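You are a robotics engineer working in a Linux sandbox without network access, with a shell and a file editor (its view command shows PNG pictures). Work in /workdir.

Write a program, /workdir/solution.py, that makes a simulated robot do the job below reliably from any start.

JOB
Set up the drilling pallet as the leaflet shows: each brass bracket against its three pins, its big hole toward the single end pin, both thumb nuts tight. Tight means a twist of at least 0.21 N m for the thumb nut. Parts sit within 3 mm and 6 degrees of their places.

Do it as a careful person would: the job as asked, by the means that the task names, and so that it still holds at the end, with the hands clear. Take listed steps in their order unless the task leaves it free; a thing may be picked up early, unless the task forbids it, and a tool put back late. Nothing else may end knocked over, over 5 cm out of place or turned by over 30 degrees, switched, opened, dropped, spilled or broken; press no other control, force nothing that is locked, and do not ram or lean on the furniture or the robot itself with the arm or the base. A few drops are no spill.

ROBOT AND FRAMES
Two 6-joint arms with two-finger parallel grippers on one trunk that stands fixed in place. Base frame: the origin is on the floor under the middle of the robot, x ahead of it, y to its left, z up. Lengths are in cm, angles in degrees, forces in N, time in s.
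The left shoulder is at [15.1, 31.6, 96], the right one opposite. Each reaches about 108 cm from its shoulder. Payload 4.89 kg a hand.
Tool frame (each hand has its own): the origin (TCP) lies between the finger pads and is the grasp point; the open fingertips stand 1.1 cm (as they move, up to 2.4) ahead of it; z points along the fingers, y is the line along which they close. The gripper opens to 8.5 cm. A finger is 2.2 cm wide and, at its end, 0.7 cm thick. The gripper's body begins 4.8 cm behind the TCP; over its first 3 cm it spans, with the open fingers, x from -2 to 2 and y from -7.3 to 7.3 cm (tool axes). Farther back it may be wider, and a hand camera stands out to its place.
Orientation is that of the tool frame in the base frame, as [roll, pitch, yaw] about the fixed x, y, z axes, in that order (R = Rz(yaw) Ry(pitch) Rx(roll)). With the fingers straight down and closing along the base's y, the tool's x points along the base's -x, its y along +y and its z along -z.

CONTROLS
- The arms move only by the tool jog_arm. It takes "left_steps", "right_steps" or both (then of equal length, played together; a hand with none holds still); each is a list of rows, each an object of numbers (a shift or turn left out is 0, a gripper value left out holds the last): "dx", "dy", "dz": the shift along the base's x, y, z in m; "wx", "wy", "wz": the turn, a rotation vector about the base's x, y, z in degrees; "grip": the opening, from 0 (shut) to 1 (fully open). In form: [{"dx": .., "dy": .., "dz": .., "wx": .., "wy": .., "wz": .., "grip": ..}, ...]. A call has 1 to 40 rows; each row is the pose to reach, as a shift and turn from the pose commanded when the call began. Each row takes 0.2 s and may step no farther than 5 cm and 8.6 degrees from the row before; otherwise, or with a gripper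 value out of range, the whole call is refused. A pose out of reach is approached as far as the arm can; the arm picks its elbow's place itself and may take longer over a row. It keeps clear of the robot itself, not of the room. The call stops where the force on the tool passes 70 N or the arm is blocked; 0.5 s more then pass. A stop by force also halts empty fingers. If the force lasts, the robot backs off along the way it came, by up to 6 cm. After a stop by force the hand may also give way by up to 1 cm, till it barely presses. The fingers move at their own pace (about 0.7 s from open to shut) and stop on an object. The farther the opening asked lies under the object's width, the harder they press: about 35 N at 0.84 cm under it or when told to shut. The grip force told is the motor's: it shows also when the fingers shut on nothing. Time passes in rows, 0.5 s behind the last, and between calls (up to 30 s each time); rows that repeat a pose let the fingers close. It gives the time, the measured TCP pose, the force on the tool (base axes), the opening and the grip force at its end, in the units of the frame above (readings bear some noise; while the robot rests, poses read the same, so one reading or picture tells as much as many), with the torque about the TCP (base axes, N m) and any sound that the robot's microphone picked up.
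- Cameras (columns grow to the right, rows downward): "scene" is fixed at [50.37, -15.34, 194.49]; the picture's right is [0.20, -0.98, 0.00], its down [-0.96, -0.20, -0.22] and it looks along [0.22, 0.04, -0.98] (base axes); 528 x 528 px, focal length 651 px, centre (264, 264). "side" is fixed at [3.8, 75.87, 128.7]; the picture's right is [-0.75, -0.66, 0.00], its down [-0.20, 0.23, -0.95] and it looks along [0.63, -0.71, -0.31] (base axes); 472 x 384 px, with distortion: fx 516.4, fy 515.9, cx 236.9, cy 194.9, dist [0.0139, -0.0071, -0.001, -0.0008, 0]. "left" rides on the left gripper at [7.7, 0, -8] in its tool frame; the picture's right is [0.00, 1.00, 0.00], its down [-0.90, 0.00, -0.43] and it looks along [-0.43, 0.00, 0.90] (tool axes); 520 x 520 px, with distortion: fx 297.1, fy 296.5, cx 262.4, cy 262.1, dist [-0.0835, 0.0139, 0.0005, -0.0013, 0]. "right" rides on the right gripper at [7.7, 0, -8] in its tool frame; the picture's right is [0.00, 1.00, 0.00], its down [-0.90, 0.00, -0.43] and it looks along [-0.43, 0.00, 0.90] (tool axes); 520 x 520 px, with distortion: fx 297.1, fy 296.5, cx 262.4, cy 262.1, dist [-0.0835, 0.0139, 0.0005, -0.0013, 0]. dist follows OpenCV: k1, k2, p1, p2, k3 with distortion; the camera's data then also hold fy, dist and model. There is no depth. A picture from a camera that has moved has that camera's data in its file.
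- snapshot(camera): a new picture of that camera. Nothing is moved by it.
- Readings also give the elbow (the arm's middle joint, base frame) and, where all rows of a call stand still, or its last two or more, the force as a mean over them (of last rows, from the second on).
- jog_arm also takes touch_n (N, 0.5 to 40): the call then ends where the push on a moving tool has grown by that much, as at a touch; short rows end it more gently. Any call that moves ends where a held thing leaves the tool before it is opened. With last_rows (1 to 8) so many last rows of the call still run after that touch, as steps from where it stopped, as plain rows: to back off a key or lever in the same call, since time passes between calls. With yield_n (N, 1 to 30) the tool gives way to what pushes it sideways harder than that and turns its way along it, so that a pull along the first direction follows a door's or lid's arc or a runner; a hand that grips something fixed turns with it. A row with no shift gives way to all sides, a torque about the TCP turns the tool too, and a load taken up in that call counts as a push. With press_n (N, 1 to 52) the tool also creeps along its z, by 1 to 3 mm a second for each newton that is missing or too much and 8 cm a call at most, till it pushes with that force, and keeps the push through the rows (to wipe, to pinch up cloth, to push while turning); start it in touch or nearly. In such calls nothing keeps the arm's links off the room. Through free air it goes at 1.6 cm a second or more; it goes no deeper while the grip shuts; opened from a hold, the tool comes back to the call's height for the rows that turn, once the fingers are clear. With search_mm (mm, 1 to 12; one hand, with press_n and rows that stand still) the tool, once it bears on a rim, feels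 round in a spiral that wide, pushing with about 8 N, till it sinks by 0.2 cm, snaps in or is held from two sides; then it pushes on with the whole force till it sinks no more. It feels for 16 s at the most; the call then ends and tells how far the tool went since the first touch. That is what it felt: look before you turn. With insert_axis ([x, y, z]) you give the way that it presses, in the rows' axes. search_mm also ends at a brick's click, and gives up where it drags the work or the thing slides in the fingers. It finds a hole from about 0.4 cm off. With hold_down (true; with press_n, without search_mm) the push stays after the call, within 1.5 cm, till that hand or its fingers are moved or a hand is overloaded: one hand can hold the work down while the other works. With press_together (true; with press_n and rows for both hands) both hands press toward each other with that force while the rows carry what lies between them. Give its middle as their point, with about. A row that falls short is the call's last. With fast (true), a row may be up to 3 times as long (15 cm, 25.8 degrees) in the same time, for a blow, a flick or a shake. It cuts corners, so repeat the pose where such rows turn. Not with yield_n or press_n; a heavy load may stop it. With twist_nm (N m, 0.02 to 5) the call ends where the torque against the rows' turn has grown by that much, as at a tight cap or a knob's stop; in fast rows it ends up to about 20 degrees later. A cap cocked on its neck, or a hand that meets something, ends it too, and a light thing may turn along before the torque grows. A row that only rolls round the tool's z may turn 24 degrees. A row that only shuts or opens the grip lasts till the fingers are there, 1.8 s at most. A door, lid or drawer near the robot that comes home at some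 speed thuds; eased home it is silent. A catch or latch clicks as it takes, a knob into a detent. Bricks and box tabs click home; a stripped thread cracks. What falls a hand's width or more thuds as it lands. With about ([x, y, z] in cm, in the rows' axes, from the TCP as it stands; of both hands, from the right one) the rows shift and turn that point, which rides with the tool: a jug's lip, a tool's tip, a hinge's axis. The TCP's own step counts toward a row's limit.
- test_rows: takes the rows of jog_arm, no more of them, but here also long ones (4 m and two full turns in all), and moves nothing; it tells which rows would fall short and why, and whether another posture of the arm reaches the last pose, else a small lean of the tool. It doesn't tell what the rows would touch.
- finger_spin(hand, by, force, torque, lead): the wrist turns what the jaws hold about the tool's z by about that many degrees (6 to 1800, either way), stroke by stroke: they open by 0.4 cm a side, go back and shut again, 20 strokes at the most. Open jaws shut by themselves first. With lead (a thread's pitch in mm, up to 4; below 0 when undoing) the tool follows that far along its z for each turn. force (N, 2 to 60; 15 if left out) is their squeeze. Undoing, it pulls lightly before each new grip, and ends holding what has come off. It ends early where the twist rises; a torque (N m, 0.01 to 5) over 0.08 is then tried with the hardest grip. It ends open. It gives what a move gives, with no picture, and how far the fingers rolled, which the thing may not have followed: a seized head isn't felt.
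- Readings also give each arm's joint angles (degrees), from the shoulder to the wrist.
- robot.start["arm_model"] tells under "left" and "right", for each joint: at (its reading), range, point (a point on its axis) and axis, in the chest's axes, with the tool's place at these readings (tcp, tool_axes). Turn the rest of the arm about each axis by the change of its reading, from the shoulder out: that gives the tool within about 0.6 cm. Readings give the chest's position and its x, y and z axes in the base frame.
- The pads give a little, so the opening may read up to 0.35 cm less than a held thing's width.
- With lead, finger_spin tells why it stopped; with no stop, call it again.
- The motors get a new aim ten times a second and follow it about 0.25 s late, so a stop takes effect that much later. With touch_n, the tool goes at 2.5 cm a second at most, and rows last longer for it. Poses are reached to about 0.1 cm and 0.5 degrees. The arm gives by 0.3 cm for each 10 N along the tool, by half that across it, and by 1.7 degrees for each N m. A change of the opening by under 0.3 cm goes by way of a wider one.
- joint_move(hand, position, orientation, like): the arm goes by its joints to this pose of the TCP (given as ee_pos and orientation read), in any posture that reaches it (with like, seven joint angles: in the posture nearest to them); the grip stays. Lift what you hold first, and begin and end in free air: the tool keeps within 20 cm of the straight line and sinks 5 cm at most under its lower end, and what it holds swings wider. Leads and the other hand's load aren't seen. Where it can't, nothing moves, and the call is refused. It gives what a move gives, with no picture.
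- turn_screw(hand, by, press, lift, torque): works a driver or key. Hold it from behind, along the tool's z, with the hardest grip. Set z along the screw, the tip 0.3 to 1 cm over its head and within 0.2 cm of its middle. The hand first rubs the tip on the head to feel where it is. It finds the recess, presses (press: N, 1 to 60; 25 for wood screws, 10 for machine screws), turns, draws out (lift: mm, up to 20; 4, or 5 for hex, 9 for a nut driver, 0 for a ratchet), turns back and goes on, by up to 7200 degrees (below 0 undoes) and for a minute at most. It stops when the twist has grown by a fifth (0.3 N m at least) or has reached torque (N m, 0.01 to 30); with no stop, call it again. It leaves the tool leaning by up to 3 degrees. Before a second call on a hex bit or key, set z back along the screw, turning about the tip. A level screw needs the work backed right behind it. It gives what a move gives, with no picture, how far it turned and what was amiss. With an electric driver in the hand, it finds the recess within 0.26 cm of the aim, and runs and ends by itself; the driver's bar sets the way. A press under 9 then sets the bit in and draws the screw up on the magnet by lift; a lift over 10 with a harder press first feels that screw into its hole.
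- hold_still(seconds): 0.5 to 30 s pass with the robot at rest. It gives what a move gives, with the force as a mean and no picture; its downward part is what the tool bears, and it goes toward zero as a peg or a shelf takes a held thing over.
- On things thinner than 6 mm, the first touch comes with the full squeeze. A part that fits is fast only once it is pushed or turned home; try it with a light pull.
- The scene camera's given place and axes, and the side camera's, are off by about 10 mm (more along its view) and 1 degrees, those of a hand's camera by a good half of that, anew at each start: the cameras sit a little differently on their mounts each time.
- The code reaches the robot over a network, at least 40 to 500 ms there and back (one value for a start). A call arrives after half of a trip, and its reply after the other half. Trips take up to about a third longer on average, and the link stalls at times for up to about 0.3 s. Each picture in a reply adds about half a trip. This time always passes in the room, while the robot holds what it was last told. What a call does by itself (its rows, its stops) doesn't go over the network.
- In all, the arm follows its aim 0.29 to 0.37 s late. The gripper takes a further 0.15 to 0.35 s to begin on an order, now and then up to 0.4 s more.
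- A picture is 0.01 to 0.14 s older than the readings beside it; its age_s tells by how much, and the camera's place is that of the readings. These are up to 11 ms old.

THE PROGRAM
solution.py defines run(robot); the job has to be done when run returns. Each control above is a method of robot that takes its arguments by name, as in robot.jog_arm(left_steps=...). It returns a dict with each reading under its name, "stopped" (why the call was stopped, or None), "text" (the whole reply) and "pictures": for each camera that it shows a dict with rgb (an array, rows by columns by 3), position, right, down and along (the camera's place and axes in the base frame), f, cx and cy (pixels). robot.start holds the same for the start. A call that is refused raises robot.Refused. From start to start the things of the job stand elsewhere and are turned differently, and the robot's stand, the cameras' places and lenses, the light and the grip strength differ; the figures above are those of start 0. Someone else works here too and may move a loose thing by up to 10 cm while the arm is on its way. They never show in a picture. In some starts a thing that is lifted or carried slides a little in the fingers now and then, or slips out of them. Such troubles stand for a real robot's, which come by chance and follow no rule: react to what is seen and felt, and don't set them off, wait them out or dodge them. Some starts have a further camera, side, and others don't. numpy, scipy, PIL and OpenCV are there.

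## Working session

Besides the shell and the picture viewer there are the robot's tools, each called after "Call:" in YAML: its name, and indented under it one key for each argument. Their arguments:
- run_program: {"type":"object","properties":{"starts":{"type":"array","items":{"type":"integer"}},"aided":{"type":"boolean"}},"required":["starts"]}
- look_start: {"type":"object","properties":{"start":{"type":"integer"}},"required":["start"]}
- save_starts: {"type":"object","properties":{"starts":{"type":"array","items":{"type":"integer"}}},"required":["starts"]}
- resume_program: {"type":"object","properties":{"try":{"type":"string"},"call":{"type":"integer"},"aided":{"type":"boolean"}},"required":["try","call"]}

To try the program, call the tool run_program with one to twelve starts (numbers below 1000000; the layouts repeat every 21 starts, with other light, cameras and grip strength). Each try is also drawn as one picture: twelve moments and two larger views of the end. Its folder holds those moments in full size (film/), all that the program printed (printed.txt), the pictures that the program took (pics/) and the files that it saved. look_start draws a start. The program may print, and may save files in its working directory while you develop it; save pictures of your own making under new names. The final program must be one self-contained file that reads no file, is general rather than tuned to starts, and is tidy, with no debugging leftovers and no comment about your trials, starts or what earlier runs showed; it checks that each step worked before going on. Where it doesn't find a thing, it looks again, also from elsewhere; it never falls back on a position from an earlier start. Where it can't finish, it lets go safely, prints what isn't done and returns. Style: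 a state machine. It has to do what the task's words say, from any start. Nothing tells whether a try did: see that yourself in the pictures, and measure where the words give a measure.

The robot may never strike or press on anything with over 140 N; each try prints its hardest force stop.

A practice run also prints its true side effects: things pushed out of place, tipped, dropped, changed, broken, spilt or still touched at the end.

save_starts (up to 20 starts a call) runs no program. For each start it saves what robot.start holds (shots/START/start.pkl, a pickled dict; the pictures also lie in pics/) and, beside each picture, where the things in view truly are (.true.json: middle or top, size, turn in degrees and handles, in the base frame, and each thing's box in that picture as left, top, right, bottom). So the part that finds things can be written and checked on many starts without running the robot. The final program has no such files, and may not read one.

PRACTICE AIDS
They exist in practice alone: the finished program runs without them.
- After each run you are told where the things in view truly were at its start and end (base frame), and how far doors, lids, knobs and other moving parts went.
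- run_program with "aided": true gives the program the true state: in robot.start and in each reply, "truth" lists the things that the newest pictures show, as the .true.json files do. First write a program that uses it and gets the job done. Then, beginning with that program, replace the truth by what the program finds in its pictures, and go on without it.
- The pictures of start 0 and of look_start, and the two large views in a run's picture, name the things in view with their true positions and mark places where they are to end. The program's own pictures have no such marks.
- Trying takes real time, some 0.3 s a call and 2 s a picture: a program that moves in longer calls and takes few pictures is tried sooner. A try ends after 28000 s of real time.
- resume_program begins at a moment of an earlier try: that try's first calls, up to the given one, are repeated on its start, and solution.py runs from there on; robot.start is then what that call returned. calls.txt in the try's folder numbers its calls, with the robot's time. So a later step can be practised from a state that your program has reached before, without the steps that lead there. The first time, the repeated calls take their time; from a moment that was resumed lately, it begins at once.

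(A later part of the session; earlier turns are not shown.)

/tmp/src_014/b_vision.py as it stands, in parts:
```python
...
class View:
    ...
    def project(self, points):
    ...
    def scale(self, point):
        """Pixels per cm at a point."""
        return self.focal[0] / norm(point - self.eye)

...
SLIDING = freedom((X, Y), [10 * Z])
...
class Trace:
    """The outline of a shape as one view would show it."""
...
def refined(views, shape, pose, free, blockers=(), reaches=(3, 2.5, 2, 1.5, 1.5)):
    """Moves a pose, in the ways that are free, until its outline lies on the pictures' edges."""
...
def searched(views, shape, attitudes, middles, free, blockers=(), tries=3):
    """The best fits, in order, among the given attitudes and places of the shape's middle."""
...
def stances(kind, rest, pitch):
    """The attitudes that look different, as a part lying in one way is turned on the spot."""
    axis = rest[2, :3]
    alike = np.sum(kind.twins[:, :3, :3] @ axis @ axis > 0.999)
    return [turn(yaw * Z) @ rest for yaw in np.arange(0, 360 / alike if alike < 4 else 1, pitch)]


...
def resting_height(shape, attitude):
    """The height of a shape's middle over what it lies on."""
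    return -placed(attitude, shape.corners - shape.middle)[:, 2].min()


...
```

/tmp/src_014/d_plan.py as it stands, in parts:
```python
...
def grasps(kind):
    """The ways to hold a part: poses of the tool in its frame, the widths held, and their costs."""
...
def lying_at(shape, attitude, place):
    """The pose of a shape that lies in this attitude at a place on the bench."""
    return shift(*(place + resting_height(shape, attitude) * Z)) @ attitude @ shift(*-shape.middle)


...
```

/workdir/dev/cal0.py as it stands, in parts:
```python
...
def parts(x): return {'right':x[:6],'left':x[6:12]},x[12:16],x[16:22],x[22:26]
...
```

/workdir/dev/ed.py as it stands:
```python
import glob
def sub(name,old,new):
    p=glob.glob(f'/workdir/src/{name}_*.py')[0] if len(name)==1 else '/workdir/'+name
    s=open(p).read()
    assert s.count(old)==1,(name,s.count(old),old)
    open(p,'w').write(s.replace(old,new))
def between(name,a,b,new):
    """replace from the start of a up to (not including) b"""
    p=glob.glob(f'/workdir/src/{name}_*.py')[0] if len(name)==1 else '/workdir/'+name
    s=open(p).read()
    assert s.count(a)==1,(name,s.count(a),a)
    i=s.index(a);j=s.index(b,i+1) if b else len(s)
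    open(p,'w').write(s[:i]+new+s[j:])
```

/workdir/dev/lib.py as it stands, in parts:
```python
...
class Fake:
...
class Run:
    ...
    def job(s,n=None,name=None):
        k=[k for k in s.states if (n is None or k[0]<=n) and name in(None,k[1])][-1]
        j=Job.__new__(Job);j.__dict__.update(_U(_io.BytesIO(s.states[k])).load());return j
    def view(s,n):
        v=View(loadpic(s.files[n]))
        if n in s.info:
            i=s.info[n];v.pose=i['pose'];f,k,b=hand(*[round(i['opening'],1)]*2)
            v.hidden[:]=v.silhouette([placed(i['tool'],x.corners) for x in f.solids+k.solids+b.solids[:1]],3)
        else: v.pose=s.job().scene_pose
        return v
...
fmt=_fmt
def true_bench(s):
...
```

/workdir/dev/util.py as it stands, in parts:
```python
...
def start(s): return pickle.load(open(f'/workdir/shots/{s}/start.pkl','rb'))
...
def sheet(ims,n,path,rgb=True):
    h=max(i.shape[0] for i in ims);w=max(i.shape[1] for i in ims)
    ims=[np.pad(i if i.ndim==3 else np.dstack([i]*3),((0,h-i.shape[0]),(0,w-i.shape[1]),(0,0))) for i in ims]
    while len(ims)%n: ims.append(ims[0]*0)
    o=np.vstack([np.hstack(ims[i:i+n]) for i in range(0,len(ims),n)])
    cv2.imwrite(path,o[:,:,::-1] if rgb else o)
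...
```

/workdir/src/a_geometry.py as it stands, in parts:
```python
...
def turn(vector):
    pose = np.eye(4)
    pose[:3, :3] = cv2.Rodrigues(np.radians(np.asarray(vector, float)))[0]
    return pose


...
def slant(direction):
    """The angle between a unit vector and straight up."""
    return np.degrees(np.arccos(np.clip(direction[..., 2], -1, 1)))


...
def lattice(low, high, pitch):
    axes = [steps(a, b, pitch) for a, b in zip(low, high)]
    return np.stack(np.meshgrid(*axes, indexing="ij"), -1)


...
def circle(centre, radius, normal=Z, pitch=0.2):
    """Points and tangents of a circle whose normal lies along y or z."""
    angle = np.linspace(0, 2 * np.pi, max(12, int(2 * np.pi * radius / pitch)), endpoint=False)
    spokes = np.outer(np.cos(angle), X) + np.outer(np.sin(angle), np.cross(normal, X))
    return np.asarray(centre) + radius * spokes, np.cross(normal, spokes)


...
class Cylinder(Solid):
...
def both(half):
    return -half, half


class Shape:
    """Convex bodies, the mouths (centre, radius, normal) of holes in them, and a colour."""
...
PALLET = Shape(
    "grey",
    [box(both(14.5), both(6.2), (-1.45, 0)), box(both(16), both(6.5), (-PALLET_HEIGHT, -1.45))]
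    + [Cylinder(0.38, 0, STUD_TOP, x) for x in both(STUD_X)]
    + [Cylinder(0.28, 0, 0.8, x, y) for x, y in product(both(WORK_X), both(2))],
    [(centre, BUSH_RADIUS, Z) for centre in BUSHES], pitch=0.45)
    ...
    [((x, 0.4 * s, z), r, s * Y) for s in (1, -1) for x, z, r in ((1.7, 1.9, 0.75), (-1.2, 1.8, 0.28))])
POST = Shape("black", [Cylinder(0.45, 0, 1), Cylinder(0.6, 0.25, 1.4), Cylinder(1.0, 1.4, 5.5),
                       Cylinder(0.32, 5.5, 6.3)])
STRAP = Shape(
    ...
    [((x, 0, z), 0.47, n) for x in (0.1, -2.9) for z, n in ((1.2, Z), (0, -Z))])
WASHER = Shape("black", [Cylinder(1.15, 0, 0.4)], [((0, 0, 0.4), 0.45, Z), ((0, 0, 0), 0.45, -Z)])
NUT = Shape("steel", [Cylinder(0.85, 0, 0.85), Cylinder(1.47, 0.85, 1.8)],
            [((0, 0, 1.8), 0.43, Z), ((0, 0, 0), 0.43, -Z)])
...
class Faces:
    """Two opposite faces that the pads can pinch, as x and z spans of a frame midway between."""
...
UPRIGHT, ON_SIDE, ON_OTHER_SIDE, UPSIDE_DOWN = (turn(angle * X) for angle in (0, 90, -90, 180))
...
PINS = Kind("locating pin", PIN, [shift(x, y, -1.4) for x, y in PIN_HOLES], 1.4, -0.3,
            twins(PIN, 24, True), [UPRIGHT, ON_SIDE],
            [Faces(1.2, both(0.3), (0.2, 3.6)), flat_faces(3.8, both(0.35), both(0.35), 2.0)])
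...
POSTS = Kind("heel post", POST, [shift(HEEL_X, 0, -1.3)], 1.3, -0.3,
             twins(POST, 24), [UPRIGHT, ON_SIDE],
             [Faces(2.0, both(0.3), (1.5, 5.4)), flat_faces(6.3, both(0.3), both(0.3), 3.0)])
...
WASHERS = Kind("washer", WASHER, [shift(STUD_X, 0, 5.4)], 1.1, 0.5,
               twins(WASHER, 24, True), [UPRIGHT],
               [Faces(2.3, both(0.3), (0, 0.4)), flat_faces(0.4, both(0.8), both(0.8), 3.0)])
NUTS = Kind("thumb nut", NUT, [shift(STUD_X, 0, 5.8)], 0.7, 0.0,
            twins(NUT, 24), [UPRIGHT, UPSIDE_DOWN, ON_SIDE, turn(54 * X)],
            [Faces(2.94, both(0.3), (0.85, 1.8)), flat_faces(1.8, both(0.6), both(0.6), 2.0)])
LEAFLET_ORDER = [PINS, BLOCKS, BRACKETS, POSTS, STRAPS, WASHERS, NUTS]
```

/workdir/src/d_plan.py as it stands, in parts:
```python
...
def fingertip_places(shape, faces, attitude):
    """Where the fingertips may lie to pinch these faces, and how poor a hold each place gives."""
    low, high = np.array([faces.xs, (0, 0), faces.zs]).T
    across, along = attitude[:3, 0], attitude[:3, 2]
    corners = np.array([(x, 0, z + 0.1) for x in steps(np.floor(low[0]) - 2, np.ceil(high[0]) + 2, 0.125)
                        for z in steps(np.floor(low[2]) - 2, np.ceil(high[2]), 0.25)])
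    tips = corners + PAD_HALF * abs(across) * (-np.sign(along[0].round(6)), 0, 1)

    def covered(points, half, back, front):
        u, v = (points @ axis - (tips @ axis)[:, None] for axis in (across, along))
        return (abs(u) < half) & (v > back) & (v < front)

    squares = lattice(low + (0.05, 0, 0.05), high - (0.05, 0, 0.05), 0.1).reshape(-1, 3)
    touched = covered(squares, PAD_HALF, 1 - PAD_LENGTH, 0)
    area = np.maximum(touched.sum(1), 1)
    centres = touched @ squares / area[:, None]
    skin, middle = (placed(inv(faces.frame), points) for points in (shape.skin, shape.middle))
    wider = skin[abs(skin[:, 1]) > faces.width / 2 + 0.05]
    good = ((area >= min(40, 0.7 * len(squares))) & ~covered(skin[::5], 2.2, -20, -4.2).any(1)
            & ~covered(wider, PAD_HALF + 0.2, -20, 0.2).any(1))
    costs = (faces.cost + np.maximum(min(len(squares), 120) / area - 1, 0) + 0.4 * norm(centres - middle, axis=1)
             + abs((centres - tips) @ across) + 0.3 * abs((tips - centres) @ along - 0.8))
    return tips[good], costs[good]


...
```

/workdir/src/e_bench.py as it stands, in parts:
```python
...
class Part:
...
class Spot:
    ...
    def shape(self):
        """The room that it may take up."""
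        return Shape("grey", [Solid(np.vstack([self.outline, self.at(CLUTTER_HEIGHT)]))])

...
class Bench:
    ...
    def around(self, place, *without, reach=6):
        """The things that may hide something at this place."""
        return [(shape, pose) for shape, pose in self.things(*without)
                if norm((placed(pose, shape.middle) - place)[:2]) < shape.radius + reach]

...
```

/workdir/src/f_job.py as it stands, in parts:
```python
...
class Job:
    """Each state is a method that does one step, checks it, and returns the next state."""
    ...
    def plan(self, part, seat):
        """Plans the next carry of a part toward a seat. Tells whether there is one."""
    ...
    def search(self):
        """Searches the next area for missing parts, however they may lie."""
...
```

```bash
cd /workdir; cp -r src /tmp/src_015; cat > dev/tr <<'EOF'
#!/usr/bin/env python3
# tr RUN START : the stretches from each trouble to the next seated part, in short
import sys,glob,re
f=(glob.glob(f'/workdir/runs/{int(sys.argv[1]):03d}_start{sys.argv[2]}')+glob.glob(f'/workdir/runs/{int(sys.argv[1]):03d}_start{sys.argv[2]}_*'))[0]+'/log.txt'
on=False;o=[]
for l in open(f):
    l=l.strip()
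    if 'TROUBLE' in l: on=True
    if not on or '  .' in l or '==' in l or 'socket' in l or ' cpu' in l or ' None <' in l or ' over ' in l or 'pushed' in l or ' in [' in l: continue
    m=re.search(r'inspected bracket .*S(0\.\d+)> (\S+)',l)
    if m and float(m[1])>.5 and float(m[2])<.25: continue
    if ' left <' in l: on=False
    l=re.sub(r' \d+s ',' ',l,1);l=re.sub(r' h\d\.\d+ c\d\.\d+ v\d\.\d+','',l);l=re.sub(r'\([^(]* tool \(.*t([0-9.]*)\) \(.*t([0-9.]*)\)',r'lean \1 \2',l)
    l=re.sub(r'(\d\d\.\d)\d',r'\1',l)
    if re.search(' (aim|left|set down) <',l): l=re.sub(r'<\(.*?\) ','<',l)
    print(l[:150])
EOF
chmod +x dev/tr; for s in 2 5; do echo S$s; dev/tr 15 $s; done
```

```text
S2
140 !! TROUBLE the rest block slipped
150 inspected rest block <(84.3,-6.60,76.2 y-178.5 t0.0) e0.23 S0.23> 0.28
156 stray [ 84.4 -25.5   76.2 ] rest block <(82.7,-22.8,78.7 y-172.0 t89.6) e0.24 S0.24> [ 83.1 -23.3  78.7]
156 stray [84.5 -7.5  76.2 ] rest block <(82.7,-8.85,76.2 y26.8 t2.8) e0.79 S0.79> [82.7 -8.83 76.8]
156 CARRY rest block 1.29 (82.7,-8.85,76.2 y26.8 t2.8) right False 2.20 lean 177.2 180.0
159 aim <e0.80 S0.80> 0.04
169 set down <e0.81 S0.81> 0.09
175 spot [70.3 -5.39 75.  ] 2 rest block <(70.5,-5.47,74.0 y30.6 t0.0) e0.80 S0.80>
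175 CARRY rest block 4.19 (70.5,-5.47,74.0 y30.6 t0.0) right True 2.20 lean 150.0 150.0
177 aim <e0.81 S0.81> 0.12
189 left <e0.73 S0.73> 0.06
197 !! TROUBLE the bracket slipped
205 spot [ 73.8 -28.4  75.  ] 2 bracket <(73.8,-28.4,74.0 y-52.0 t0.0) e0.79 S0.79>
207 spot [ 73.8 -28.4  75.  ] 3 bracket <(73.8,-28.4,74.0 y128.0 t0.0) e0.78 S0.78>
207 CARRY bracket 0.28 (73.8,-28.4,74.0 y128.0 t0.0) right True 0.80 lean 180.0 180.0
209 aim <e0.82 S0.82> 0.06
223 left <e0.87 S0.87> 0.13
231 !! TROUBLE the bracket slipped
239 spot [74.8 -9.79 75.  ] 2 bracket <(75.7,-9.88,74.0 y1.1 t0.0) e0.47 S0.47>
241 spot [74.8 -9.79 75.  ] 3 bracket <(75.7,-9.84,74.0 y5.7 t0.0) e0.37 S0.37>
253 inspected bracket <(84.4,-6.83,77.4 y3.0 t0.0) e0.23 S0.09> 0.59
259 stray [74.8 -9.79 75.  ] bracket <(75.7,-9.91,75.1 y1.0 t21.2) e0.77 S0.77> [75.0 -9.92 76.8]
259 CARRY bracket 0.68 (75.7,-9.91,75.1 y1.0 t21.2) right False 0.80 lean 168.8 170.0
261 aim <e0.83 S0.83> 0.05
270 set down <e0.87 S0.87> 0.15
276 spot [70.5 -5.53 75.  ] 2 bracket <(70.6,-5.49,74.0 y30.1 t0.0) e0.81 S0.81>
276 CARRY bracket 0.24 (70.6,-5.49,74.0 y30.1 t0.0) right True 0.80 lean 180.0 180.0
278 aim <e0.88 S0.88> 0.08
292 left <e0.86 S0.86> 0.07
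350 !! TROUBLE the washer slipped
362 inspected washer <(84.4,-22.7,81.6 y-90.1 t0.0) e0.26 S0.14> 0.58
368 inspected washer <(84.8,-10.1,81.6 y89.9 t0.0) e0.28 S0.13> 0.55
368 stray [ 84.4 -25.5   76.2 ] washer <(84.7,-21.2,81.5 y-0.1 t4.5) e0.86 S0.77> [ 84.7 -21.2  81.7]
368 CARRY washer 1.60 (84.7,-21.2,81.5 y-0.1 t4.5) right False 2.30 lean 178.6 175.0
370 aim <e0.86 S0.79> 0.05
373 !! TROUBLE the fingers missed the washer
385 inspected washer <(84.4,-23.2,81.6 y-90.1 t0.0) e0.29 S0.13> 0.12
391 inspected bracket <(84.6,-6.39,77.4 y-0.2 t0.0) e0.59 S0.50> 0.11
391 inspected washer <(84.8,-9.15,81.6 y89.9 t0.0) e0.29 S0.13> 0.62
391 stray [ 84.4 -25.5   76.2 ] washer <(84.6,-20.9,81.5 y0.2 t2.5) e0.91 S0.84> [ 84.6 -20.9  81.7]
391 CARRY washer 1.56 (84.6,-20.9,81.5 y0.2 t2.5) right False 2.30 lean 177.4 175.0
393 aim <e0.89 S0.88> 0.06
402 set down <e0.74 S0.73> 0.12
408 spot [72.3  -5.65 75.  ] 2 washer <(72.4,-5.52,74.0 y-0.0 t0.0) e0.85 S0.80>
408 CARRY washer 0.55 (72.4,-5.52,74.0 y-0.0 t0.0) right True 2.30 lean 180.0 180.0
410 aim <e0.77 S0.76> 0.09
420 left <e0.82 S0.75> 0.02
430 !! TROUBLE the washer slipped
448 inspected bracket <(84.6,-6.41,77.4 y0.2 t0.0) e0.58 S0.50> 0.10
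448 inspected washer <(84.7,-10.0,81.6 y89.9 t0.0) e0.29 S0.13> 0.45
448 stray [ 84.4 -25.5   76.2 ] washer <(84.1,-22.9,78.0 y2.3 t18.2) e0.18 S0.11> [ 84.1 -22.9  78.2]
448 stray [84.5 -7.5  76.2 ] washer <(81.5,-10.1,76.0 y0.3 t7.3) e0.81 S0.81> [ 81.5 -10.1  76.2]
448 CARRY washer inf (81.5,-10.1,76.0 y0.3 t7.3)
448 CARRY washer inf (81.5,-10.1,76.0 y0.3 t7.3)
448 !! TROUBLE no washer can be grasped
464 CARRY washer inf (81.5,-10.1,76.0 y0.3 t7.3)
464 CARRY washer inf (81.5,-10.1,76.0 y0.3 t7.3)
464 !! TROUBLE no washer can be grasped
S5
116 !! TROUBLE the fingers missed the rest block
124 spot [70.0  1.59 75.0] 2 rest block <(70.0,1.34,74.0 y106.3 t0.0) e0.82 S0.82>
124 CARRY rest block 5.04 (70.0,1.34,74.0 y106.3 t0.0) right True 2.20 lean 150.0 150.0
126 aim <e0.78 S0.78> 0.12
133 SEARCHED [-0.08 -0.    0.01]
136 left <e0.65 S0.65> 0.03
145 !! TROUBLE the rest block slipped
155 inspected rest block <(88.9,-1.01,76.2 y172.3 t0.0) e0.20 S0.20> 1.15
161 stray [ 89.4 -20.5  76.2] rest block <(87.6,-21.1,79.2 y-104.6 t102.9) e0.15 S0.13> [ 87.7 -21.7  79.0]
161 stray [89.5 -2.54 76.2] rest block <(85.6,-3.09,76.6 y12.2 t25.8) e0.73 S0.73> [85.7 -3.35 77.1]
161 CARRY rest block 4.13 (85.6,-3.09,76.6 y12.2 t25.8) right False 6.00 lean 175.8 150.0
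164 aim <e0.80 S0.80> 0.08
173 set down <e0.88 S0.88> 0.10
179 spot [74.6 -2.42 75.0] 2 rest block <(74.6,-2.61,74.0 y59.9 t0.0) e0.78 S0.78>
179 CARRY rest block 4.22 (74.6,-2.61,74.0 y59.9 t0.0) right True 2.20 lean 150.0 150.0
181 aim <e0.74 S0.74> 0.03
188 SEARCHED [-0.08 -0.03  0.01]
191 left <e0.63 S0.63> 0.03
199 !! TROUBLE the bracket slipped
209 inspected bracket <(89.0,-21.4,77.4 y-176.0 t0.0) e0.21 S0.12> 0.61
215 inspected bracket <(89.4,-1.63,77.4 y0.7 t0.0) e0.26 S0.11> 0.25
215 stray [ 89.4 -20.5  76.2] bracket <(91.4,-18.9,76.8 y44.3 t14.6) e0.74 S0.74> [ 91.4 -18.4  78.6]
215 CARRY bracket 2.75 (91.4,-18.9,76.8 y44.3 t14.6) right False 0.80 lean 168.4 175.0
217 aim <e0.79 S0.79> 0.07
226 set down <e0.81 S0.81> 0.11
232 spot [74.6 -2.53 75.0] 2 bracket <(74.5,-2.62,74.0 y-150.3 t0.0) e0.77 S0.77>
232 CARRY bracket 1.32 (76.8,-11.3,74.0 y23.8 t0.0) right True 0.80 lean 180.0 180.0
234 aim <e0.66 S0.66> 0.14
247 left <e0.82 S0.82> 0.15
270 !! TROUBLE the heel post slipped
280 inspected heel post <(89.5,-15.3,74.9 y-90.2 t0.0) e0.17 S0.10> 0.11
286 inspected heel post <(89.5,-7.78,74.9 y89.8 t0.0) e0.15 S0.09> 0.09
286 stray [ 89.4 -20.5  76.2] heel post <(83.3,-20.6,77.1 y149.6 t91.3) e0.59 S0.59> [ 84.9 -17.8  77.1]
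286 CARRY heel post 7.45 (83.3,-20.6,77.1 y149.6 t91.3) right False 2.00 lean 175.2 180.0
288 aim <e0.62 S0.62> 0.05
297 set down <e0.51 S0.51> 0.21
303 spot [74.3 -5.26 75.0] 2 heel post <(71.6,-6.95,75.0 y119.9 t90.0) e0.53 S0.53>
303 CARRY heel post 10.4 (71.6,-6.95,75.0 y119.9 t90.0) left True 2.00 lean 137.7 130.0
306 aim <e0.73 S0.73> 0.09
316 left <e0.78 S0.78> 0.07
338 !! TROUBLE the strap clamp slipped
348 inspected strap clamp <(90.2,-18.5,80.4 y-91.4 t0.0) e0.19 S0.08> 0.89
354 inspected strap clamp <(90.0,-4.45,80.4 y90.7 t0.0) e0.23 S0.09> 0.69
354 stray [ 89.4 -20.5  76.2] strap clamp <(86.4,-17.2,77.1 y-54.4 t14.9) e0.88 S0.88> [ 86.4 -17.1   77.7]
354 CARRY strap clamp 2.47 (86.4,-17.2,77.1 y-54.4 t14.9) right False 2.20 lean 165.1 180.0
356 aim <e0.87 S0.87> 0.03
365 set down <e0.86 S0.86> 0.10
371 spot [74.4 -5.46 75.0] 2 strap clamp <(74.4,-5.62,74.0 y30.0 t0.0) e0.90 S0.90>
371 CARRY strap clamp 2.77 (100.6,-13.4,74.0 y47.9 t0.0) right True 2.20 lean 165.0 165.0
373 aim <e0.82 S0.82> 0.13
382 left <e0.80 S0.80> 0.09
391 !! TROUBLE the strap clamp slipped
401 inspected bracket <(89.3,-21.6,77.4 y-179.9 t0.0) e0.60 S0.50> 0.10
407 inspected strap clamp <(90.0,-4.59,80.4 y93.6 t0.0) e0.16 S0.06> 0.87
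407 stray [ 89.4 -20.5  76.2] strap clamp <(97.2,-19.9,76.9 y86.1 t83.8) e0.31 S0.12> [ 96.6 -19.9   77.0]
407 stray [89.5 -2.54 76.2] strap clamp <(85.7,-5.88,77.1 y73.4 t15.0) e0.76 S0.76> [85.7 -6.03 77.7]
407 CARRY strap clamp 0.98 (85.7,-5.88,77.1 y73.4 t15.0) right False 2.20 lean 170.0 175.0
409 aim <e0.92 S0.92> 0.04
418 set down <e0.90 S0.90> 0.10
424 spot [74.5 -5.37 75.0] 2 strap clamp <(74.4,-5.51,74.0 y30.0 t0.0) e0.87 S0.87>
424 CARRY strap clamp 0.90 (74.4,-5.51,74.0 y30.0 t0.0) right True 2.20 lean 175.0 175.0
426 aim <e0.85 S0.85> 0.08
435 left <e0.66 S0.66> 0.04
469 !! TROUBLE the thumb nut slipped
477 spot [ 93.5 -40.2  75.0] 2 thumb nut <(94.4,-39.0,75.4 y-45.1 t90.0) e0.45 S0.45>
479 spot [ 93.5 -40.2  75.0] 3 thumb nut <(94.4,-39.0,75.4 y-44.6 t90.0) e0.44 S0.44>
485 inspected bracket <(89.3,-21.6,77.4 y-179.9 t0.0) e0.58 S0.49> 0.08
485 inspected thumb nut <(89.6,-18.6,82.0 y-90.2 t0.0) e0.26 S0.20> 0.34
491 inspected bracket <(89.5,-1.59,77.4 y-2.8 t0.0) e0.60 S0.51> 0.26
491 inspected thumb nut <(89.2,-5.02,82.0 y89.8 t0.0) e0.20 S0.18> 0.38
493 stray [ 93.5 -40.2  75.0] thumb nut <(94.3,-39.1,75.2 y-45.6 t80.8) e0.53 S0.53> [ 93.7 -39.8  75.3]
493 CARRY thumb nut 5.16 (94.3,-39.1,75.2 y-45.6 t80.8) right False 2.94 lean 139.1 140.0
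495 aim <e0.65 S0.63> 0.23
504 set down <e0.62 S0.62> 0.28
510 spot [73.7 -5.66 75.0] 2 thumb nut <(73.7,-5.69,74.0 y-0.0 t0.0) e0.66 S0.66>
510 CARRY thumb nut 0.62 (98.5,-33.6,74.0 y-0.0 t0.0) right True 2.94 lean 170.0 170.0
512 aim <e0.66 S0.66> 0.19/workdir/dev/tr:13: DeprecationWarning: 'count' is passed as positional argument
  l=re.sub(r' \d+s ',' ',l,1);l=re.sub(r' h\d\.\d+ c\d\.\d+ v\d\.\d+','',l);l=re.sub(r'\([^(]* tool \(.*t([0-9.]*)\) \(.*t([0-9.]*)\)',r'lean \1 \2',l)
/workdir/dev/tr:13: DeprecationWarning: 'count' is passed as positional argument
  l=re.sub(r' \d+s ',' ',l,1);l=re.sub(r' h\d\.\d+ c\d\.\d+ v\d\.\d+','',l);l=re.sub(r'\([^(]* tool \(.*t([0-9.]*)\) \(.*t([0-9.]*)\)',r'lean \1 \2',l)
```

```bash
cd /workdir && sed -i "s/' ',l,1)/' ',l,count=1)/; s/^    if ' left <' in l: on=False/    if ' left <' in l: on=False\n    m=re.search(r' (aim|left|set down|inspected|stray) .*S(0\\\\.\\\\d+)>',l)\n    if m and (float(m[2])>.6 if m[1] in('aim','left','set down') else float(m[2])<.25): continue/" dev/tr; for s in 6 8; do echo S$s; dev/tr 15 $s; done; for s in 2 5 6 8; do dev/lg 15 $s | grep pushed | cut -d'[' -f2 | tr '\n' ' ' | sed 's/  */ /g'; echo; done
```

```text
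S6
128 !! TROUBLE the rest block slipped
136 spot [ 69.8 -13.4  75.0] 2 rest block <(69.8,-13.4,74.0 y170.8 t0.0) e0.77 S0.77>
136 CARRY rest block 5.35 (69.8,-13.4,74.0 y170.8 t0.0) right True 6.00 lean 180.0 180.0
145 SEARCHED [-0.04 -0.06 -0.04]
162 !! TROUBLE the bracket is not where it was
170 spot [ 69.1  -21.7  75.0] 2 bracket <(69.1,-21.7,74.0 y14.1 t0.0) e0.82 S0.82>
170 CARRY bracket 1.62 (69.1,-21.7,74.0 y14.1 t0.0) right True 0.80 lean 180.0 180.0
176 DROPPING bracket [-0.25 -0.   -0.  ]
178 !! TROUBLE the bracket slipped
188 inspected bracket <(84.9,-21.1,77.4 y-178.4 t0.0) e0.65 S0.65> 0.76
188 CARRY bracket 0.53 (84.9,-21.1,77.4 y-178.4 t0.0) right False 0.80 lean 180.0 180.0
205 spot [70.2 -1.9  75.0] 2 bracket <(69.4,-1.55,74.0 y-150.0 t0.0) e0.82 S0.82>
205 CARRY bracket 0.63 (72.7,-11.5,74.0 y-10.9 t0.0) right True 0.80 lean 180.0 180.0
230 !! TROUBLE the bracket slipped
246 inspected bracket <(84.1,-1.47,77.4 y-0.5 t0.0) e0.35 S0.30> 0.40
246 stray [84.5  -2.51 76.2] bracket <(83.9,-2.35,77.3 y177.9 t0.3) e0.77 S0.77> [83.9 -2.34 79.1]
246 CARRY bracket 1.42 (83.9,-2.35,77.3 y177.9 t0.3) right False 0.80 lean 179.7 180.0
264 spot [70.4 -4.78 75.0] 2 bracket <(69.6,-4.39,74.0 y29.8 t0.0) e0.83 S0.83>
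264 CARRY bracket 0.95 (69.6,-4.39,74.0 y29.8 t0.0) right True 0.80 lean 180.0 180.0
287 !! TROUBLE the right arm was stopped in row 12 (right hand): the held thing left the tool
295 spot [95.2 -9.57 75.0] 2 heel post <(92.8,-7.63,75.0 y52.6 t90.0) e0.75 S0.75>
307 CARRY heel post 20.3 (92.8,-7.63,75.0 y52.6 t90.0) right False 6.30 lean 165.0 180.0
318 CARRY heel post 6.21 (68.1,-3.22,75.0 y-119.7 t90.0) right True 2.00 lean 140.0 130.0
324 !! TROUBLE the right arm was stopped in row 8 (right hand): the held thing left the tool
332 spot [71.1 -4.99 75.0] 2 heel post <(68.4,-3.45,75.0 y60.5 t90.0) e0.77 S0.77>
344 CARRY heel post 6.21 (68.4,-3.45,75.0 y60.5 t90.0) right True 2.00 lean 140.0 130.0
354 SEARCHED [ 0.08 -0.03 -0.07]
357 left <e0.54 S0.54> 0.13
366 !! TROUBLE the heel post slipped
382 stray [84.5  -2.51 76.2] heel post <(87.6,-1.93,78.9 y-11.2 t111.4) e0.82 S0.82> [87.5 -4.86 77.8]
382 CARRY heel post 7.80 (87.6,-1.93,78.9 y-11.2 t111.4) right False 2.00 lean 157.4 180.0
401 spot [70.5 -4.49 75.0] 2 heel post <(73.2,-2.90,75.0 y-60.3 t90.0) e0.66 S0.66>
401 CARRY heel post 6.69 (73.2,-2.90,75.0 y-60.3 t90.0) left True 2.00 lean 140.0 130.0
404 aim <e0.53 S0.53> 0.04
411 SEARCHED [ 0.02  0.02 -0.07]
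437 !! TROUBLE the strap clamp slipped
445 spot [ 68.9 -12.9   75.0] 2 strap clamp <(69.0,-12.8,74.0 y80.7 t0.0) e0.89 S0.89>
457 CARRY strap clamp 0.26 (69.0,-12.8,74.0 y80.7 t0.0) right True 2.20 lean 180.0 180.0
509 !! TROUBLE the thumb nut slipped
517 spot [ 92.3 -20.0  75.0] 2 thumb nut <(92.5,-20.9,74.7 y-157.0 t54.0) e0.52 S0.52>
529 CARRY thumb nut 26.9 (92.5,-20.9,74.7 y-157.0 t54.0) right False 1.80 lean 143.7 175.0
531 aim <e0.37 S0.37> 0.69
534 !! TROUBLE the fingers missed the thumb nut
542 spot [ 92.4 -19.4  75.0] 2 thumb nut <(92.6,-19.5,75.8 y0.0 t180.0) e0.78 S0.78>
554 CARRY thumb nut inf (92.6,-19.5,75.8 y0.0 t180.0)
554 CARRY thumb nut inf (92.6,-19.5,75.8 y0.0 t180.0)
554 CARRY thumb nut 0.58 (92.5,-11.8,74.0 y-0.0 t0.0) right True 2.94 lean 175.0 175.0
S8
49 !! TROUBLE the locating pin slipped
61 inspected locating pin <(80.3,-26.7,74.7 y-89.7 t0.0) e0.28 S0.28> 0.33
61 inspected locating pin <(81.9,-28.7,74.7 y-89.7 t0.0) e0.35 S0.35> 0.56
67 inspected locating pin <(88.3,-6.57,74.7 y90.3 t0.0) e0.25 S0.25> 0.10
67 inspected locating pin <(86.3,-4.89,74.7 y90.3 t0.0) e0.27 S0.27> 0.35
67 stray [ 84.5 -25.4  76.1] locating pin <(80.4,-20.4,76.2 y0.0 t0.7) e0.94 S0.94> [ 80.4 -20.3  78.1]
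67 CARRY locating pin 0.28 (80.4,-20.4,76.2 y0.0 t0.7) right False 1.20 lean 179.3 180.0
84 spot [71.8 -2.4  74.9] 2 locating pin <(71.3,-2.44,73.9 y0.0 t0.0) e0.71 S0.71>
84 CARRY locating pin 0.77 (71.3,-2.44,73.9 y0.0 t0.0) right True 1.20 lean 180.0 180.0
97 SEARCHED [-0.05 -0.03 -0.01]
111 !! TROUBLE the locating pin slipped
129 inspected locating pin <(86.1,-4.70,74.7 y90.3 t0.0) e0.25 S0.25> 0.53
129 inspected locating pin <(81.8,-4.32,74.7 y90.3 t0.0) e0.36 S0.36> 0.53
129 stray [ 84.5 -25.4  76.1] locating pin <(84.1,-29.6,76.7 y172.7 t87.7) e0.70 S0.70> [ 84.3 -27.7  76.8 ]
129 CARRY locating pin 11.5 (84.1,-29.6,76.7 y172.7 t87.7) right False 3.80 lean 135.0 180.0
131 aim <e0.58 S0.58> 0.14
147 spot [71.3 -2.54 74.9] 2 locating pin <(70.3,-0.89,74.5 y29.9 t90.0) e0.61 S0.61>
147 CARRY locating pin 8.82 (70.3,-0.89,74.5 y29.9 t90.0) right True 1.20 lean 140.0 130.0
158 SEARCHED [ 0.1   0.13 -0.35]
184 !! TROUBLE the locating pin slipped
196 inspected locating pin <(86.1,-4.81,74.7 y90.3 t0.0) e0.35 S0.35> 0.51
196 inspected locating pin <(81.7,-4.36,74.7 y90.3 t0.0) e0.37 S0.37> 0.57
202 stray [ 84.5 -25.4  76.1] locating pin <(84.5,-32.0,75.5 y92.2 t82.6) e0.49 S0.49> [ 86.4 -31.9  75.8]
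202 stray [84.4 -7.49 76.1] locating pin <(85.5,-3.36,76.2 y0.0 t0.4) e0.91 S0.91> [85.5 -3.35 78.1]
202 CARRY locating pin 0.22 (85.5,-3.36,76.2 y0.0 t0.4) right False 1.20 lean 179.6 180.0
219 spot [71.9 -2.24 74.9] 2 locating pin <(71.3,-2.35,73.9 y0.0 t0.0) e0.73 S0.73>
219 CARRY locating pin 0.66 (71.3,-2.35,73.9 y0.0 t0.0) right True 1.20 lean 180.0 180.0
232 SEARCHED [ 0.04 -0.03  0.02]
292 !! TROUBLE the rest block slipped
300 spot [81.1  1.54 74.9] 2 rest block <(81.3,1.67,73.9 y172.6 t0.0) e0.78 S0.78>
300 CARRY rest block 12.7 (81.3,1.67,73.9 y172.6 t0.0) right False 6.00 lean 180.0 180.0
312 CARRY rest block 4.93 (68.3,-3.31,73.9 y-59.7 t0.0) left True 2.20 lean 150.0 150.0
323 SEARCHED [ 0.18 -0.02  0.02]
366 !! TROUBLE the bracket slipped
382 CARRY heel post 3.59 (103.6,8.11,73.9 y-0.0 t0.0) left True 2.00 lean 150.0 150.0
385 aim <e0.55 S0.55> 0.04
398 left <e0.52 S0.52> 0.04
406 !! TROUBLE the heel post slipped
422 stray [84.4 -7.49 76.1] heel post <(81.8,-13.1,76.7 y30.4 t87.2) e0.58 S0.58> [ 80.1 -10.5  76.9]
422 CARRY heel post 7.50 (81.8,-13.1,76.7 y30.4 t87.2) left False 2.00 lean 167.5 165.0
434 set down <e0.54 S0.54> 0.11
440 spot [70.4 -5.59 74.9] 2 heel post <(73.1,-7.06,74.9 y-120.3 t90.0) e0.55 S0.55>
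440 CARRY heel post 6.68 (73.1,-7.06,74.9 y-120.3 t90.0) left True 2.00 lean 140.0 130.0
442 aim <e0.55 S0.55> 0.10
489 !! TROUBLE the washer slipped
507 stray [ 84.5 -25.4  76.1] washer <(81.9,-20.3,76.0 y-0.3 t4.8) e0.91 S0.88> [ 81.9 -20.3  76.2]
507 CARRY washer inf (81.9,-20.3,76.0 y-0.3 t4.8)
507 CARRY washer inf (81.9,-20.3,76.0 y-0.3 t4.8)
507 CARRY washer inf (81.9,-20.3,76.0 y-0.3 t4.8)
507 CARRY washer 0.68 (82.9,8.70,76.5 y-2.0 t0.0) right True 2.30 lean 175.0 175.0
522 !! TROUBLE no washer can be grasped
538 CARRY washer inf (81.9,-20.3,76.0 y-0.3 t4.8)
538 CARRY washer inf (81.9,-20.3,76.0 y-0.3 t4.8)
538 !! TROUBLE no washer can be grasped
-0.28 0.08 0.24] 0.14 0.08 0.24] 0.13 0.09 0.01] -0.08 0.1 0.19] 0.08 0.09 0.16] 0.07 0.07 0.01] 
-0.14 0.08 0.21] 0.12 0.07 0.24] 0.07 0.07 0.03] -0.13 0.09 0.21] 0.14 0.08 0.14] 0.14 0.07 0.01] 
-0.22 0.06 0.15] -0.11 0.08 0.19] -0.12 0.03 0. ] -0.21 0.11 0.04] 0.05 0.09 0.02] 0.04 0.09 -0.1 ] 
-0.25 0.11 0.26] 0.1 0.07 0.25] 0.12 0.05 0.03] 
```

```bash
cd /workdir/dev && cat >> lib.py <<'EOF'
def crop(v,things,at,half=3.2,size=300,plain=False):
    c=v.project(at);r=half*v.scale(at);z=size/2/r
    M=np.float32([[z,0,size/2-z*c[0]],[0,z,size/2-z*c[1]]])
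    im=cv2.warpAffine((255*(v.rgb/255)**.7).astype(np.uint8),M,(size,size),flags=cv2.INTER_CUBIC)
    for sh,p in ([] if plain else things):
        for u in Trace(v,sh,p).pixels: cv2.circle(im,tuple(np.round(M@[*u,1]).astype(int).tolist()),1,(0,255,0),-1)
    return im
EOF
cat > t.py <<'EOF'
from lib import *
a=[];b=[]
for st,n,ns in ((5,493,(475,477,495)),(6,529,(515,517,531))):
    R=Run(15,st);p=R.job(n,'approach').part
    for m in ns:
        v=R.view(m);a.append(crop(v,[],p.middle,2.6,240));b.append(crop(v,[(NUT,p.pose)],p.middle,2.6,240))
sheet(a+b,6,'/workdir/v/a.png')
EOF
python3 t.py
```

```text
(no output)
```

View /workdir/v/a.png

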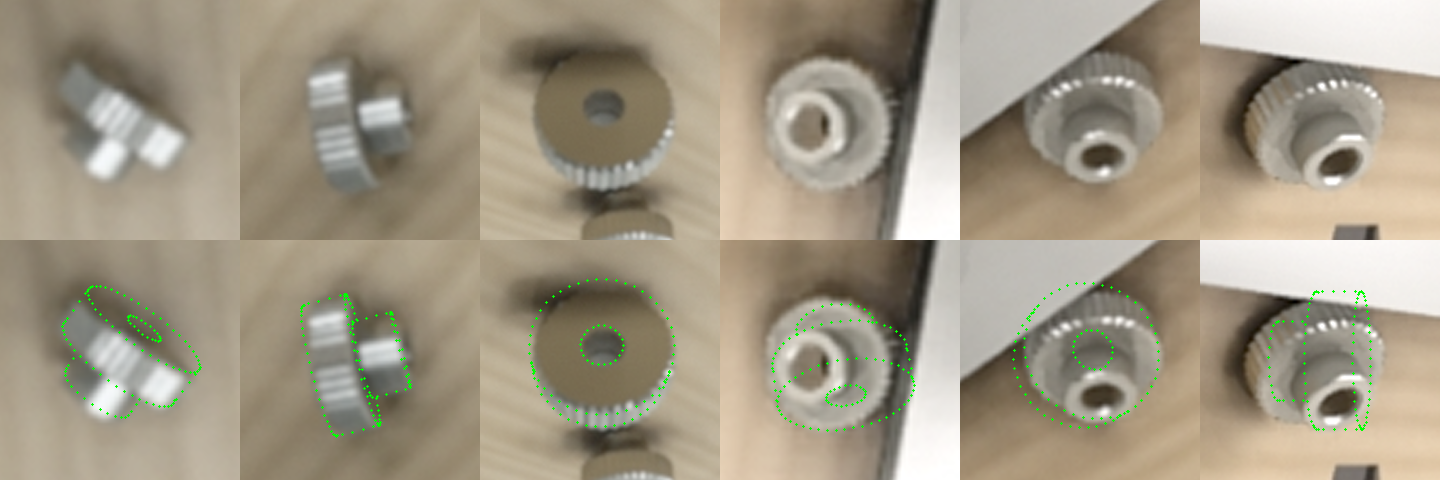

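```bash
cd /workdir/dev && cat > t.py <<'EOF'
from lib import *
cases=[]
R=Run(15,5);j=R.job(493,'approach');cases.append(([R.view(m) for m in (475,477,479,495)],j.part.middle,ON_SIDE,j.bench))
R=Run(15,6);j=R.job(529,'approach');cases.append(([R.view(m) for m in (515,517,531)],j.part.middle,UPSIDE_DOWN,j.bench))
cases.append(([R.view(m) for m in (540,542)],np.array([92.6,-19.5,75]),UPSIDE_DOWN,j.bench))
cases.append(([R.view(m) for m in (540,542)],np.array([92.5,-11.8,75]),UPRIGHT,j.bench))
def mk(rh,zh,R_,top,hole=.43): return Shape("steel",[Cylinder(rh,0,zh),Cylinder(R_,zh,top)],[((0,0,top),hole,Z),((0,0,0),hole,-Z)])
def find(sh,c,rest=None):
    vs,m,r,b=c;r=r if rest is None else rest
    mid=lattice(m-(1.5,1.5,0),m+(1.5,1.5,0),.1).reshape(-1,3);mid[:,2]=b.level+resting_height(sh,r)
    return searched(vs,sh,stances(NUTS,r,10),mid,SLIDING,[(PALLET,b.pallet)])[0]
P=[.85,.85,1.47,1.8,.43]
def ev(P):
    sh=mk(*P);return [find(sh,c).edges for c in cases]
print(np.round(ev(P),2))
P=[.78,1.0,1.47,1.8,.43]
for it in range(2):
  for i,d in enumerate((.04,.07,.03,.05,.03)):
    r=[(np.mean(ev(P[:i]+[P[i]+k*d]+P[i+1:])),k) for k in (-1,0,1)];P[i]+=max(r)[1]*d
  print(np.round(P,2),np.round(ev(P),2))
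for c in cases: print([fmt(find(mk(*P),c,r))[-31:] for r in NUTS.rests])
EOF
python3 t.py
```

```text
[0.49 0.45 0.78 0.7 ]
[0.74 1.   1.44 1.8  0.43] [0.55 0.51 0.85 0.82]
[0.74 1.   1.44 1.8  0.43] [0.55 0.51 0.85 0.82]
[' e0.26 h0.21 c0.73 v1.00 S0.25>', ' e0.27 h0.26 c0.77 v1.00 S0.27>', ' e0.55 h0.90 c0.80 v1.00 S0.55>', ' e0.35 h0.09 c0.77 v1.00 S0.34>']
[' e0.36 h0.32 c0.93 v1.00 S0.36>', ' e0.51 h0.13 c0.92 v1.00 S0.51>', ' e0.33 h0.26 c0.90 v1.00 S0.33>', ' e0.43 h0.32 c0.86 v1.00 S0.43>']
[' e0.59 h0.78 c0.85 v1.00 S0.59>', ' e0.85 h0.93 c0.95 v1.00 S0.85>', ' e0.43 h0.00 c0.99 v0.94 S0.43>', ' e0.46 h0.15 c0.87 v1.00 S0.46>']
[' e0.82 h0.99 c0.92 v1.00 S0.82>', ' e0.39 h1.00 c0.94 v1.00 S0.39>', ' e0.32 h0.65 c0.95 v1.00 S0.32>', ' e0.57 h0.01 c0.93 v1.00 S0.57>']
```

```bash
cd /workdir/dev && python3 -c "
from ed import *
sub('a','[Cylinder(0.85, 0, 0.85), Cylinder(1.47, 0.85, 1.8)]','[Cylinder(0.74, 0, 1), Cylinder(1.45, 1, 1.8)]')
sub('a','Faces(2.94, both(0.3), (0.85, 1.8))','Faces(2.94, both(0.3), (1, 1.8))')
" && cat > t.py <<'EOF'
from lib import *
a=[];b=[]
for st,n,ns,seat in ((5,303,(301,303),0),(8,440,(440,442),0),(8,382,(385,),0),(8,382,(398,),1)):
    R=Run(15,st);j=R.job(n,'approach');p=j.part
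    if seat: p.pose=j.carry.end
    for m in ns:
        v=R.view(m);f=refined([v],POST,p.pose,SLIDING);print(fmt(f));a.append(crop(v,[],p.middle,3.6,240));b.append(crop(v,[(POST,f.pose)],p.middle,3.6,240))
sheet(a+b,6,'/workdir/v/a.png')
EOF
python3 t.py
```

```text
<(71.64,-6.98,75.02 y120.3 t90.0) e0.55 h0.00 c0.91 v1.00 S0.55>
<(71.68,-6.96,75.02 y119.7 t90.0) e0.53 h0.00 c0.90 v1.00 S0.53>
<(73.18,-6.99,74.98 y-120.0 t90.0) e0.42 h0.00 c0.84 v1.00 S0.42>
<(73.23,-7.01,74.98 y-119.7 t90.0) e0.56 h0.00 c0.86 v1.00 S0.56>
<(103.68,8.15,73.99 y-0.0 t0.0) e0.56 h0.00 c0.91 v1.00 S0.56>
<(84.52,-20.34,74.89 y-59.7 t0.0) e0.43 h0.00 c0.97 v1.00 S0.43>
```

View /workdir/v/a.png

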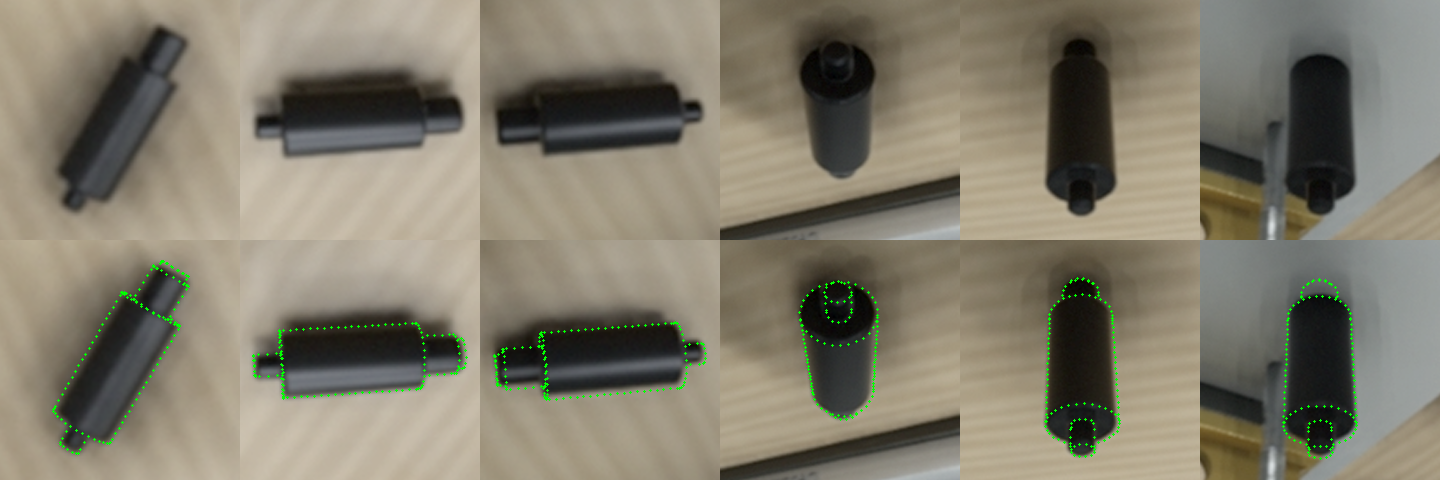

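```bash
cd /workdir/dev && cat > t.py <<'EOF'
from lib import *
cv2.setNumThreads(1)
K={'post':POSTS,'washer':WASHERS,'pin':PINS}[sys.argv[1]]
cases=[];op=[]
for r,st in ((14,7),(14,4),(14,17),(14,20),(15,2),(15,5),(15,6),(15,8)):
    R=Run(r,st);c=0
    for n,name in R.states:
        if name=='take':
            j=R.job(n,name)
            if j.part.kind is K and c<4:
                v=R.view(n);v.gradients;cases.append((v,j.carry.start,j.bench.around(j.part.middle)));c+=1
        if name=='insert':
            j=R.job(n,name)
            if j.part.kind is K: op.append(j.arm.opening)
print(len(cases),op[:16])
mk={POSTS:lambda a,b,c,d,e,f,g,h:Shape("black",[Cylinder(a,0,1),Cylinder(b,g,c),Cylinder(d,c,e),Cylinder(f,e,h)]),
 WASHERS:lambda r,h,o:Shape("black",[Cylinder(r,0,h)],[((0,0,h),o,Z),((0,0,0),o,-Z)]),
 PINS:lambda r,c,q,h:Shape("steel",[Cylinder(r,c,h-c),Cylinder(q,0,h)])}[K]
P={POSTS:[.45,.6,1.4,1.0,5.5,.32,.25,6.3],WASHERS:[1.15,.4,.45],PINS:[.6,.2,.48,3.8]}[K]
class NoTint(dict):
    def __missing__(s,k): return np.ones((520,520),np.float32)
for v,_,_ in cases: v.__dict__['tints']=NoTint()
def ev(P):
    sh=mk(*P);return [refined([v],sh,p,SLIDING,b,(2,1.5)).edges for v,p,b in cases]
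print(np.sort(ev(P)).round(2))
for it in range(4):
  for i in range(len(P)):
    d=.04 if it<3 else .02
    r=[(np.mean(ev(P[:i]+[P[i]+k*d]+P[i+1:])),k) for k in (-1,0,1)];P[i]+=max(r)[1]*d
print(np.round(P,2),np.sort(ev(P)).round(2))
EOF
(python3 t.py washer; python3 t.py pin) > /tmp/p1.txt 2>&1 & python3 t.py post; wait; cat /tmp/p1.txt
```

```text
22 [2.03, 1.99, 1.99, 1.98, 1.96, 1.97, 2.01, 2.02, 1.94, 1.95, 2.0, 2.01, 1.98, 1.96, 1.96, 1.96]
[0.49 0.52 0.53 0.54 0.54 0.55 0.55 0.55 0.56 0.56 0.63 0.64 0.69 0.71 0.73 0.73 0.73 0.74 0.75 0.76 0.8  0.84]
[0.37 0.52 1.4  0.94 5.52 0.32 0.15 6.26] [0.74 0.8  0.84 0.84 0.85 0.86 0.87 0.88 0.88 0.88 0.9  0.9  0.92 0.92 0.92 0.93 0.93 0.94 0.94 0.95 0.95 0.95]
18 [2.12, 2.31, 2.17, 2.21, 2.13, 2.09, 2.27, 2.18, 2.24, 2.28, 2.26, 2.32, 2.29, 2.2]
[0.65 0.65 0.66 0.67 0.68 0.69 0.7  0.73 0.73 0.74 0.76 0.77 0.77 0.77 0.79 0.86 0.89 0.89]
[1.11 0.4  0.31] [0.67 0.78 0.86 0.86 0.93 0.94 0.95 0.95 0.96 0.96 0.97 0.97 0.97 0.98 0.98 0.98 0.98 0.99]
32 [1.19, 1.2, 1.2, 1.2, 1.2, 1.19, 1.19, 1.22, 1.2, 1.21, 1.22, 1.2, 1.2, 1.22, 1.21, 1.2]
[0.5  0.58 0.58 0.62 0.63 0.65 0.65 0.66 0.66 0.66 0.67 0.68 0.69 0.7  0.7  0.71 0.72 0.72 0.72 0.72 0.73 0.74 0.74 0.75 0.76 0.77 0.77 0.78 0.79 0.8  0.82 0.97]
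[0.6  0.16 0.48 3.74] [0.54 0.56 0.58 0.62 0.63 0.64 0.65 0.66 0.67 0.69 0.69 0.7  0.7  0.71 0.72 0.73 0.73 0.73 0.74 0.74 0.74 0.74 0.75 0.77 0.77 0.78 0.78 0.78 0.78 0.79 0.84 0.97]
```

```bash
cd /workdir/dev && cat > t.py <<'EOF'
from ed import *
sub('a','''[Cylinder(0.45, 0, 1), Cylinder(0.6, 0.25, 1.4), Cylinder(1.0, 1.4, 5.5),
                       Cylinder(0.32, 5.5, 6.3)]''','''[Cylinder(0.38, 0, 1), Cylinder(0.53, 0.15, 1.4), Cylinder(0.95, 1.4, 5.5),
                       Cylinder(0.32, 5.5, 6.27)]''')
sub('a','[Cylinder(1.15, 0, 0.4)], [((0, 0, 0.4), 0.45, Z), ((0, 0, 0), 0.45, -Z)]','[Cylinder(1.11, 0, 0.4)], [((0, 0, 0.4), 0.4, Z), ((0, 0, 0), 0.4, -Z)]')
sub('d','''np.ceil(high[2]), 0.25)])''','''np.ceil(high[2]), 0.25 if shape.radius > 2.5 else 0.125)])''')
sub('d','0.7 * len(squares)','0.6 * len(squares)')
EOF
python3 t.py; cat > t_rest.py <<'EOF'
import lib
from lib import *
cv2.setNumThreads(1)
lib.trace=lambda *a:None
s=int(sys.argv[1]);j=Job(Fake(s));j.bench,j.arms=true_bench(s);b=j.bench;r=np.random.default_rng(s)
for p in b.parts: p.can_wait=True
for k in LEAFLET_ORDER:
    b.parts=[p for p in b.parts if p.kind is not k];seat=[x for x in b.seats if x.kind is k][-1];out=[];tm=0
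    for rest in k.rests[1:]:
        p=Part(k,lying_at(k.shape,turn(r.uniform(0,360)*Z)@rest,b.middle+(6.6+k.shape.radius,r.uniform(-10,10),0)));b.parts.append(p);o=''
        for _ in range(5):
            t0=time.time();ok=j.plan(p,seat);tm=max(tm,time.time()-t0)
            if not ok: o+='FAIL';break
            c=j.carry;o+=f"{c.arm.side[0].upper()}{slant(-(c.start@c.grasp)[:3,2]):.0f}/{slant(-(c.end@c.grasp)[:3,2]):.0f}[{c.width}]"
            if c.seats: break
            p.pose=c.end;o+=f't{slant(c.end[:3,2]):.0f}>'
        b.parts.remove(p);out.append(o)
    print(k.name,len(grasps(k)[0]),' | '.join(out),f'{tm:.0f}s',flush=True)
    for x in b.seats: x.filled|=x.kind is k
EOF
python3 t_rest.py 5 > /tmp/p1.txt 2>&1 & python3 t_rest.py 3; wait; cat /tmp/p1.txt
```

```text
locating pin 17343 R0/0[1.2]t90>R40/50[1.2] 7s
rest block 42012 R30/60[6.0]t0>R30/30[2.2] | R35/55[2.2]t0>R30/30[2.2] 5s
bracket 33052 FAIL | R5/5[6.6]t100>R40/60[6.6]t0>R0/0[0.8] | R30/50[6.6]t100>R40/60[6.6]t0>R0/0[0.8] 8s
heel post 12100 R15/15[2.0]t90>L40/50[2.0] 8s
strap clamp 115914 R45/45[1.2]t90>R45/45[2.2] | R15/15[8.2]t90>L45/45[8.2] | R30/60[2.2]t90>R45/45[2.2] | R30/60[2.2] 15s
washer 9256  0s
thumb nut 13644 R0/0[2.94]t180>R60/30[2.94]t90>L45/45[2.94]t0>R0/0[2.94] | R5/5[1.8]t90>R45/45[2.94]t0>R0/0[2.94] | R36/0[1.8]t90>R45/45[2.94]t0>R0/0[2.94] 34s
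locating pin 17343 FAIL 7s
rest block 42012 R10/10[1.2]t90>L50/40[6.0]t0>R30/30[2.2] | R30/60[2.2]t0>R30/30[2.2] 6s
bracket 33052 FAIL | FAIL | R30/50[6.6]t100>L40/60[6.6]t0>R0/0[0.8] 8s
heel post 12100 R45/45[2.0]t90>R40/50[2.0] 7s
strap clamp 115914 R35/35[8.2]t90>R50/40[8.2]t0>R0/0[2.2] | R30/30[8.2]t90>L45/45[8.2] | R30/60[2.2]t90>R45/45[2.2] | R15/15[2.2]t90>R30/60[2.2] 16s
washer 9256  0s
thumb nut 13644 R15/15[2.94]t180>L60/30[2.94]t90>R45/45[2.94]t0>R0/0[2.94] | FAIL | R25/21[2.94]t54>R44/10[2.94] 16s
```

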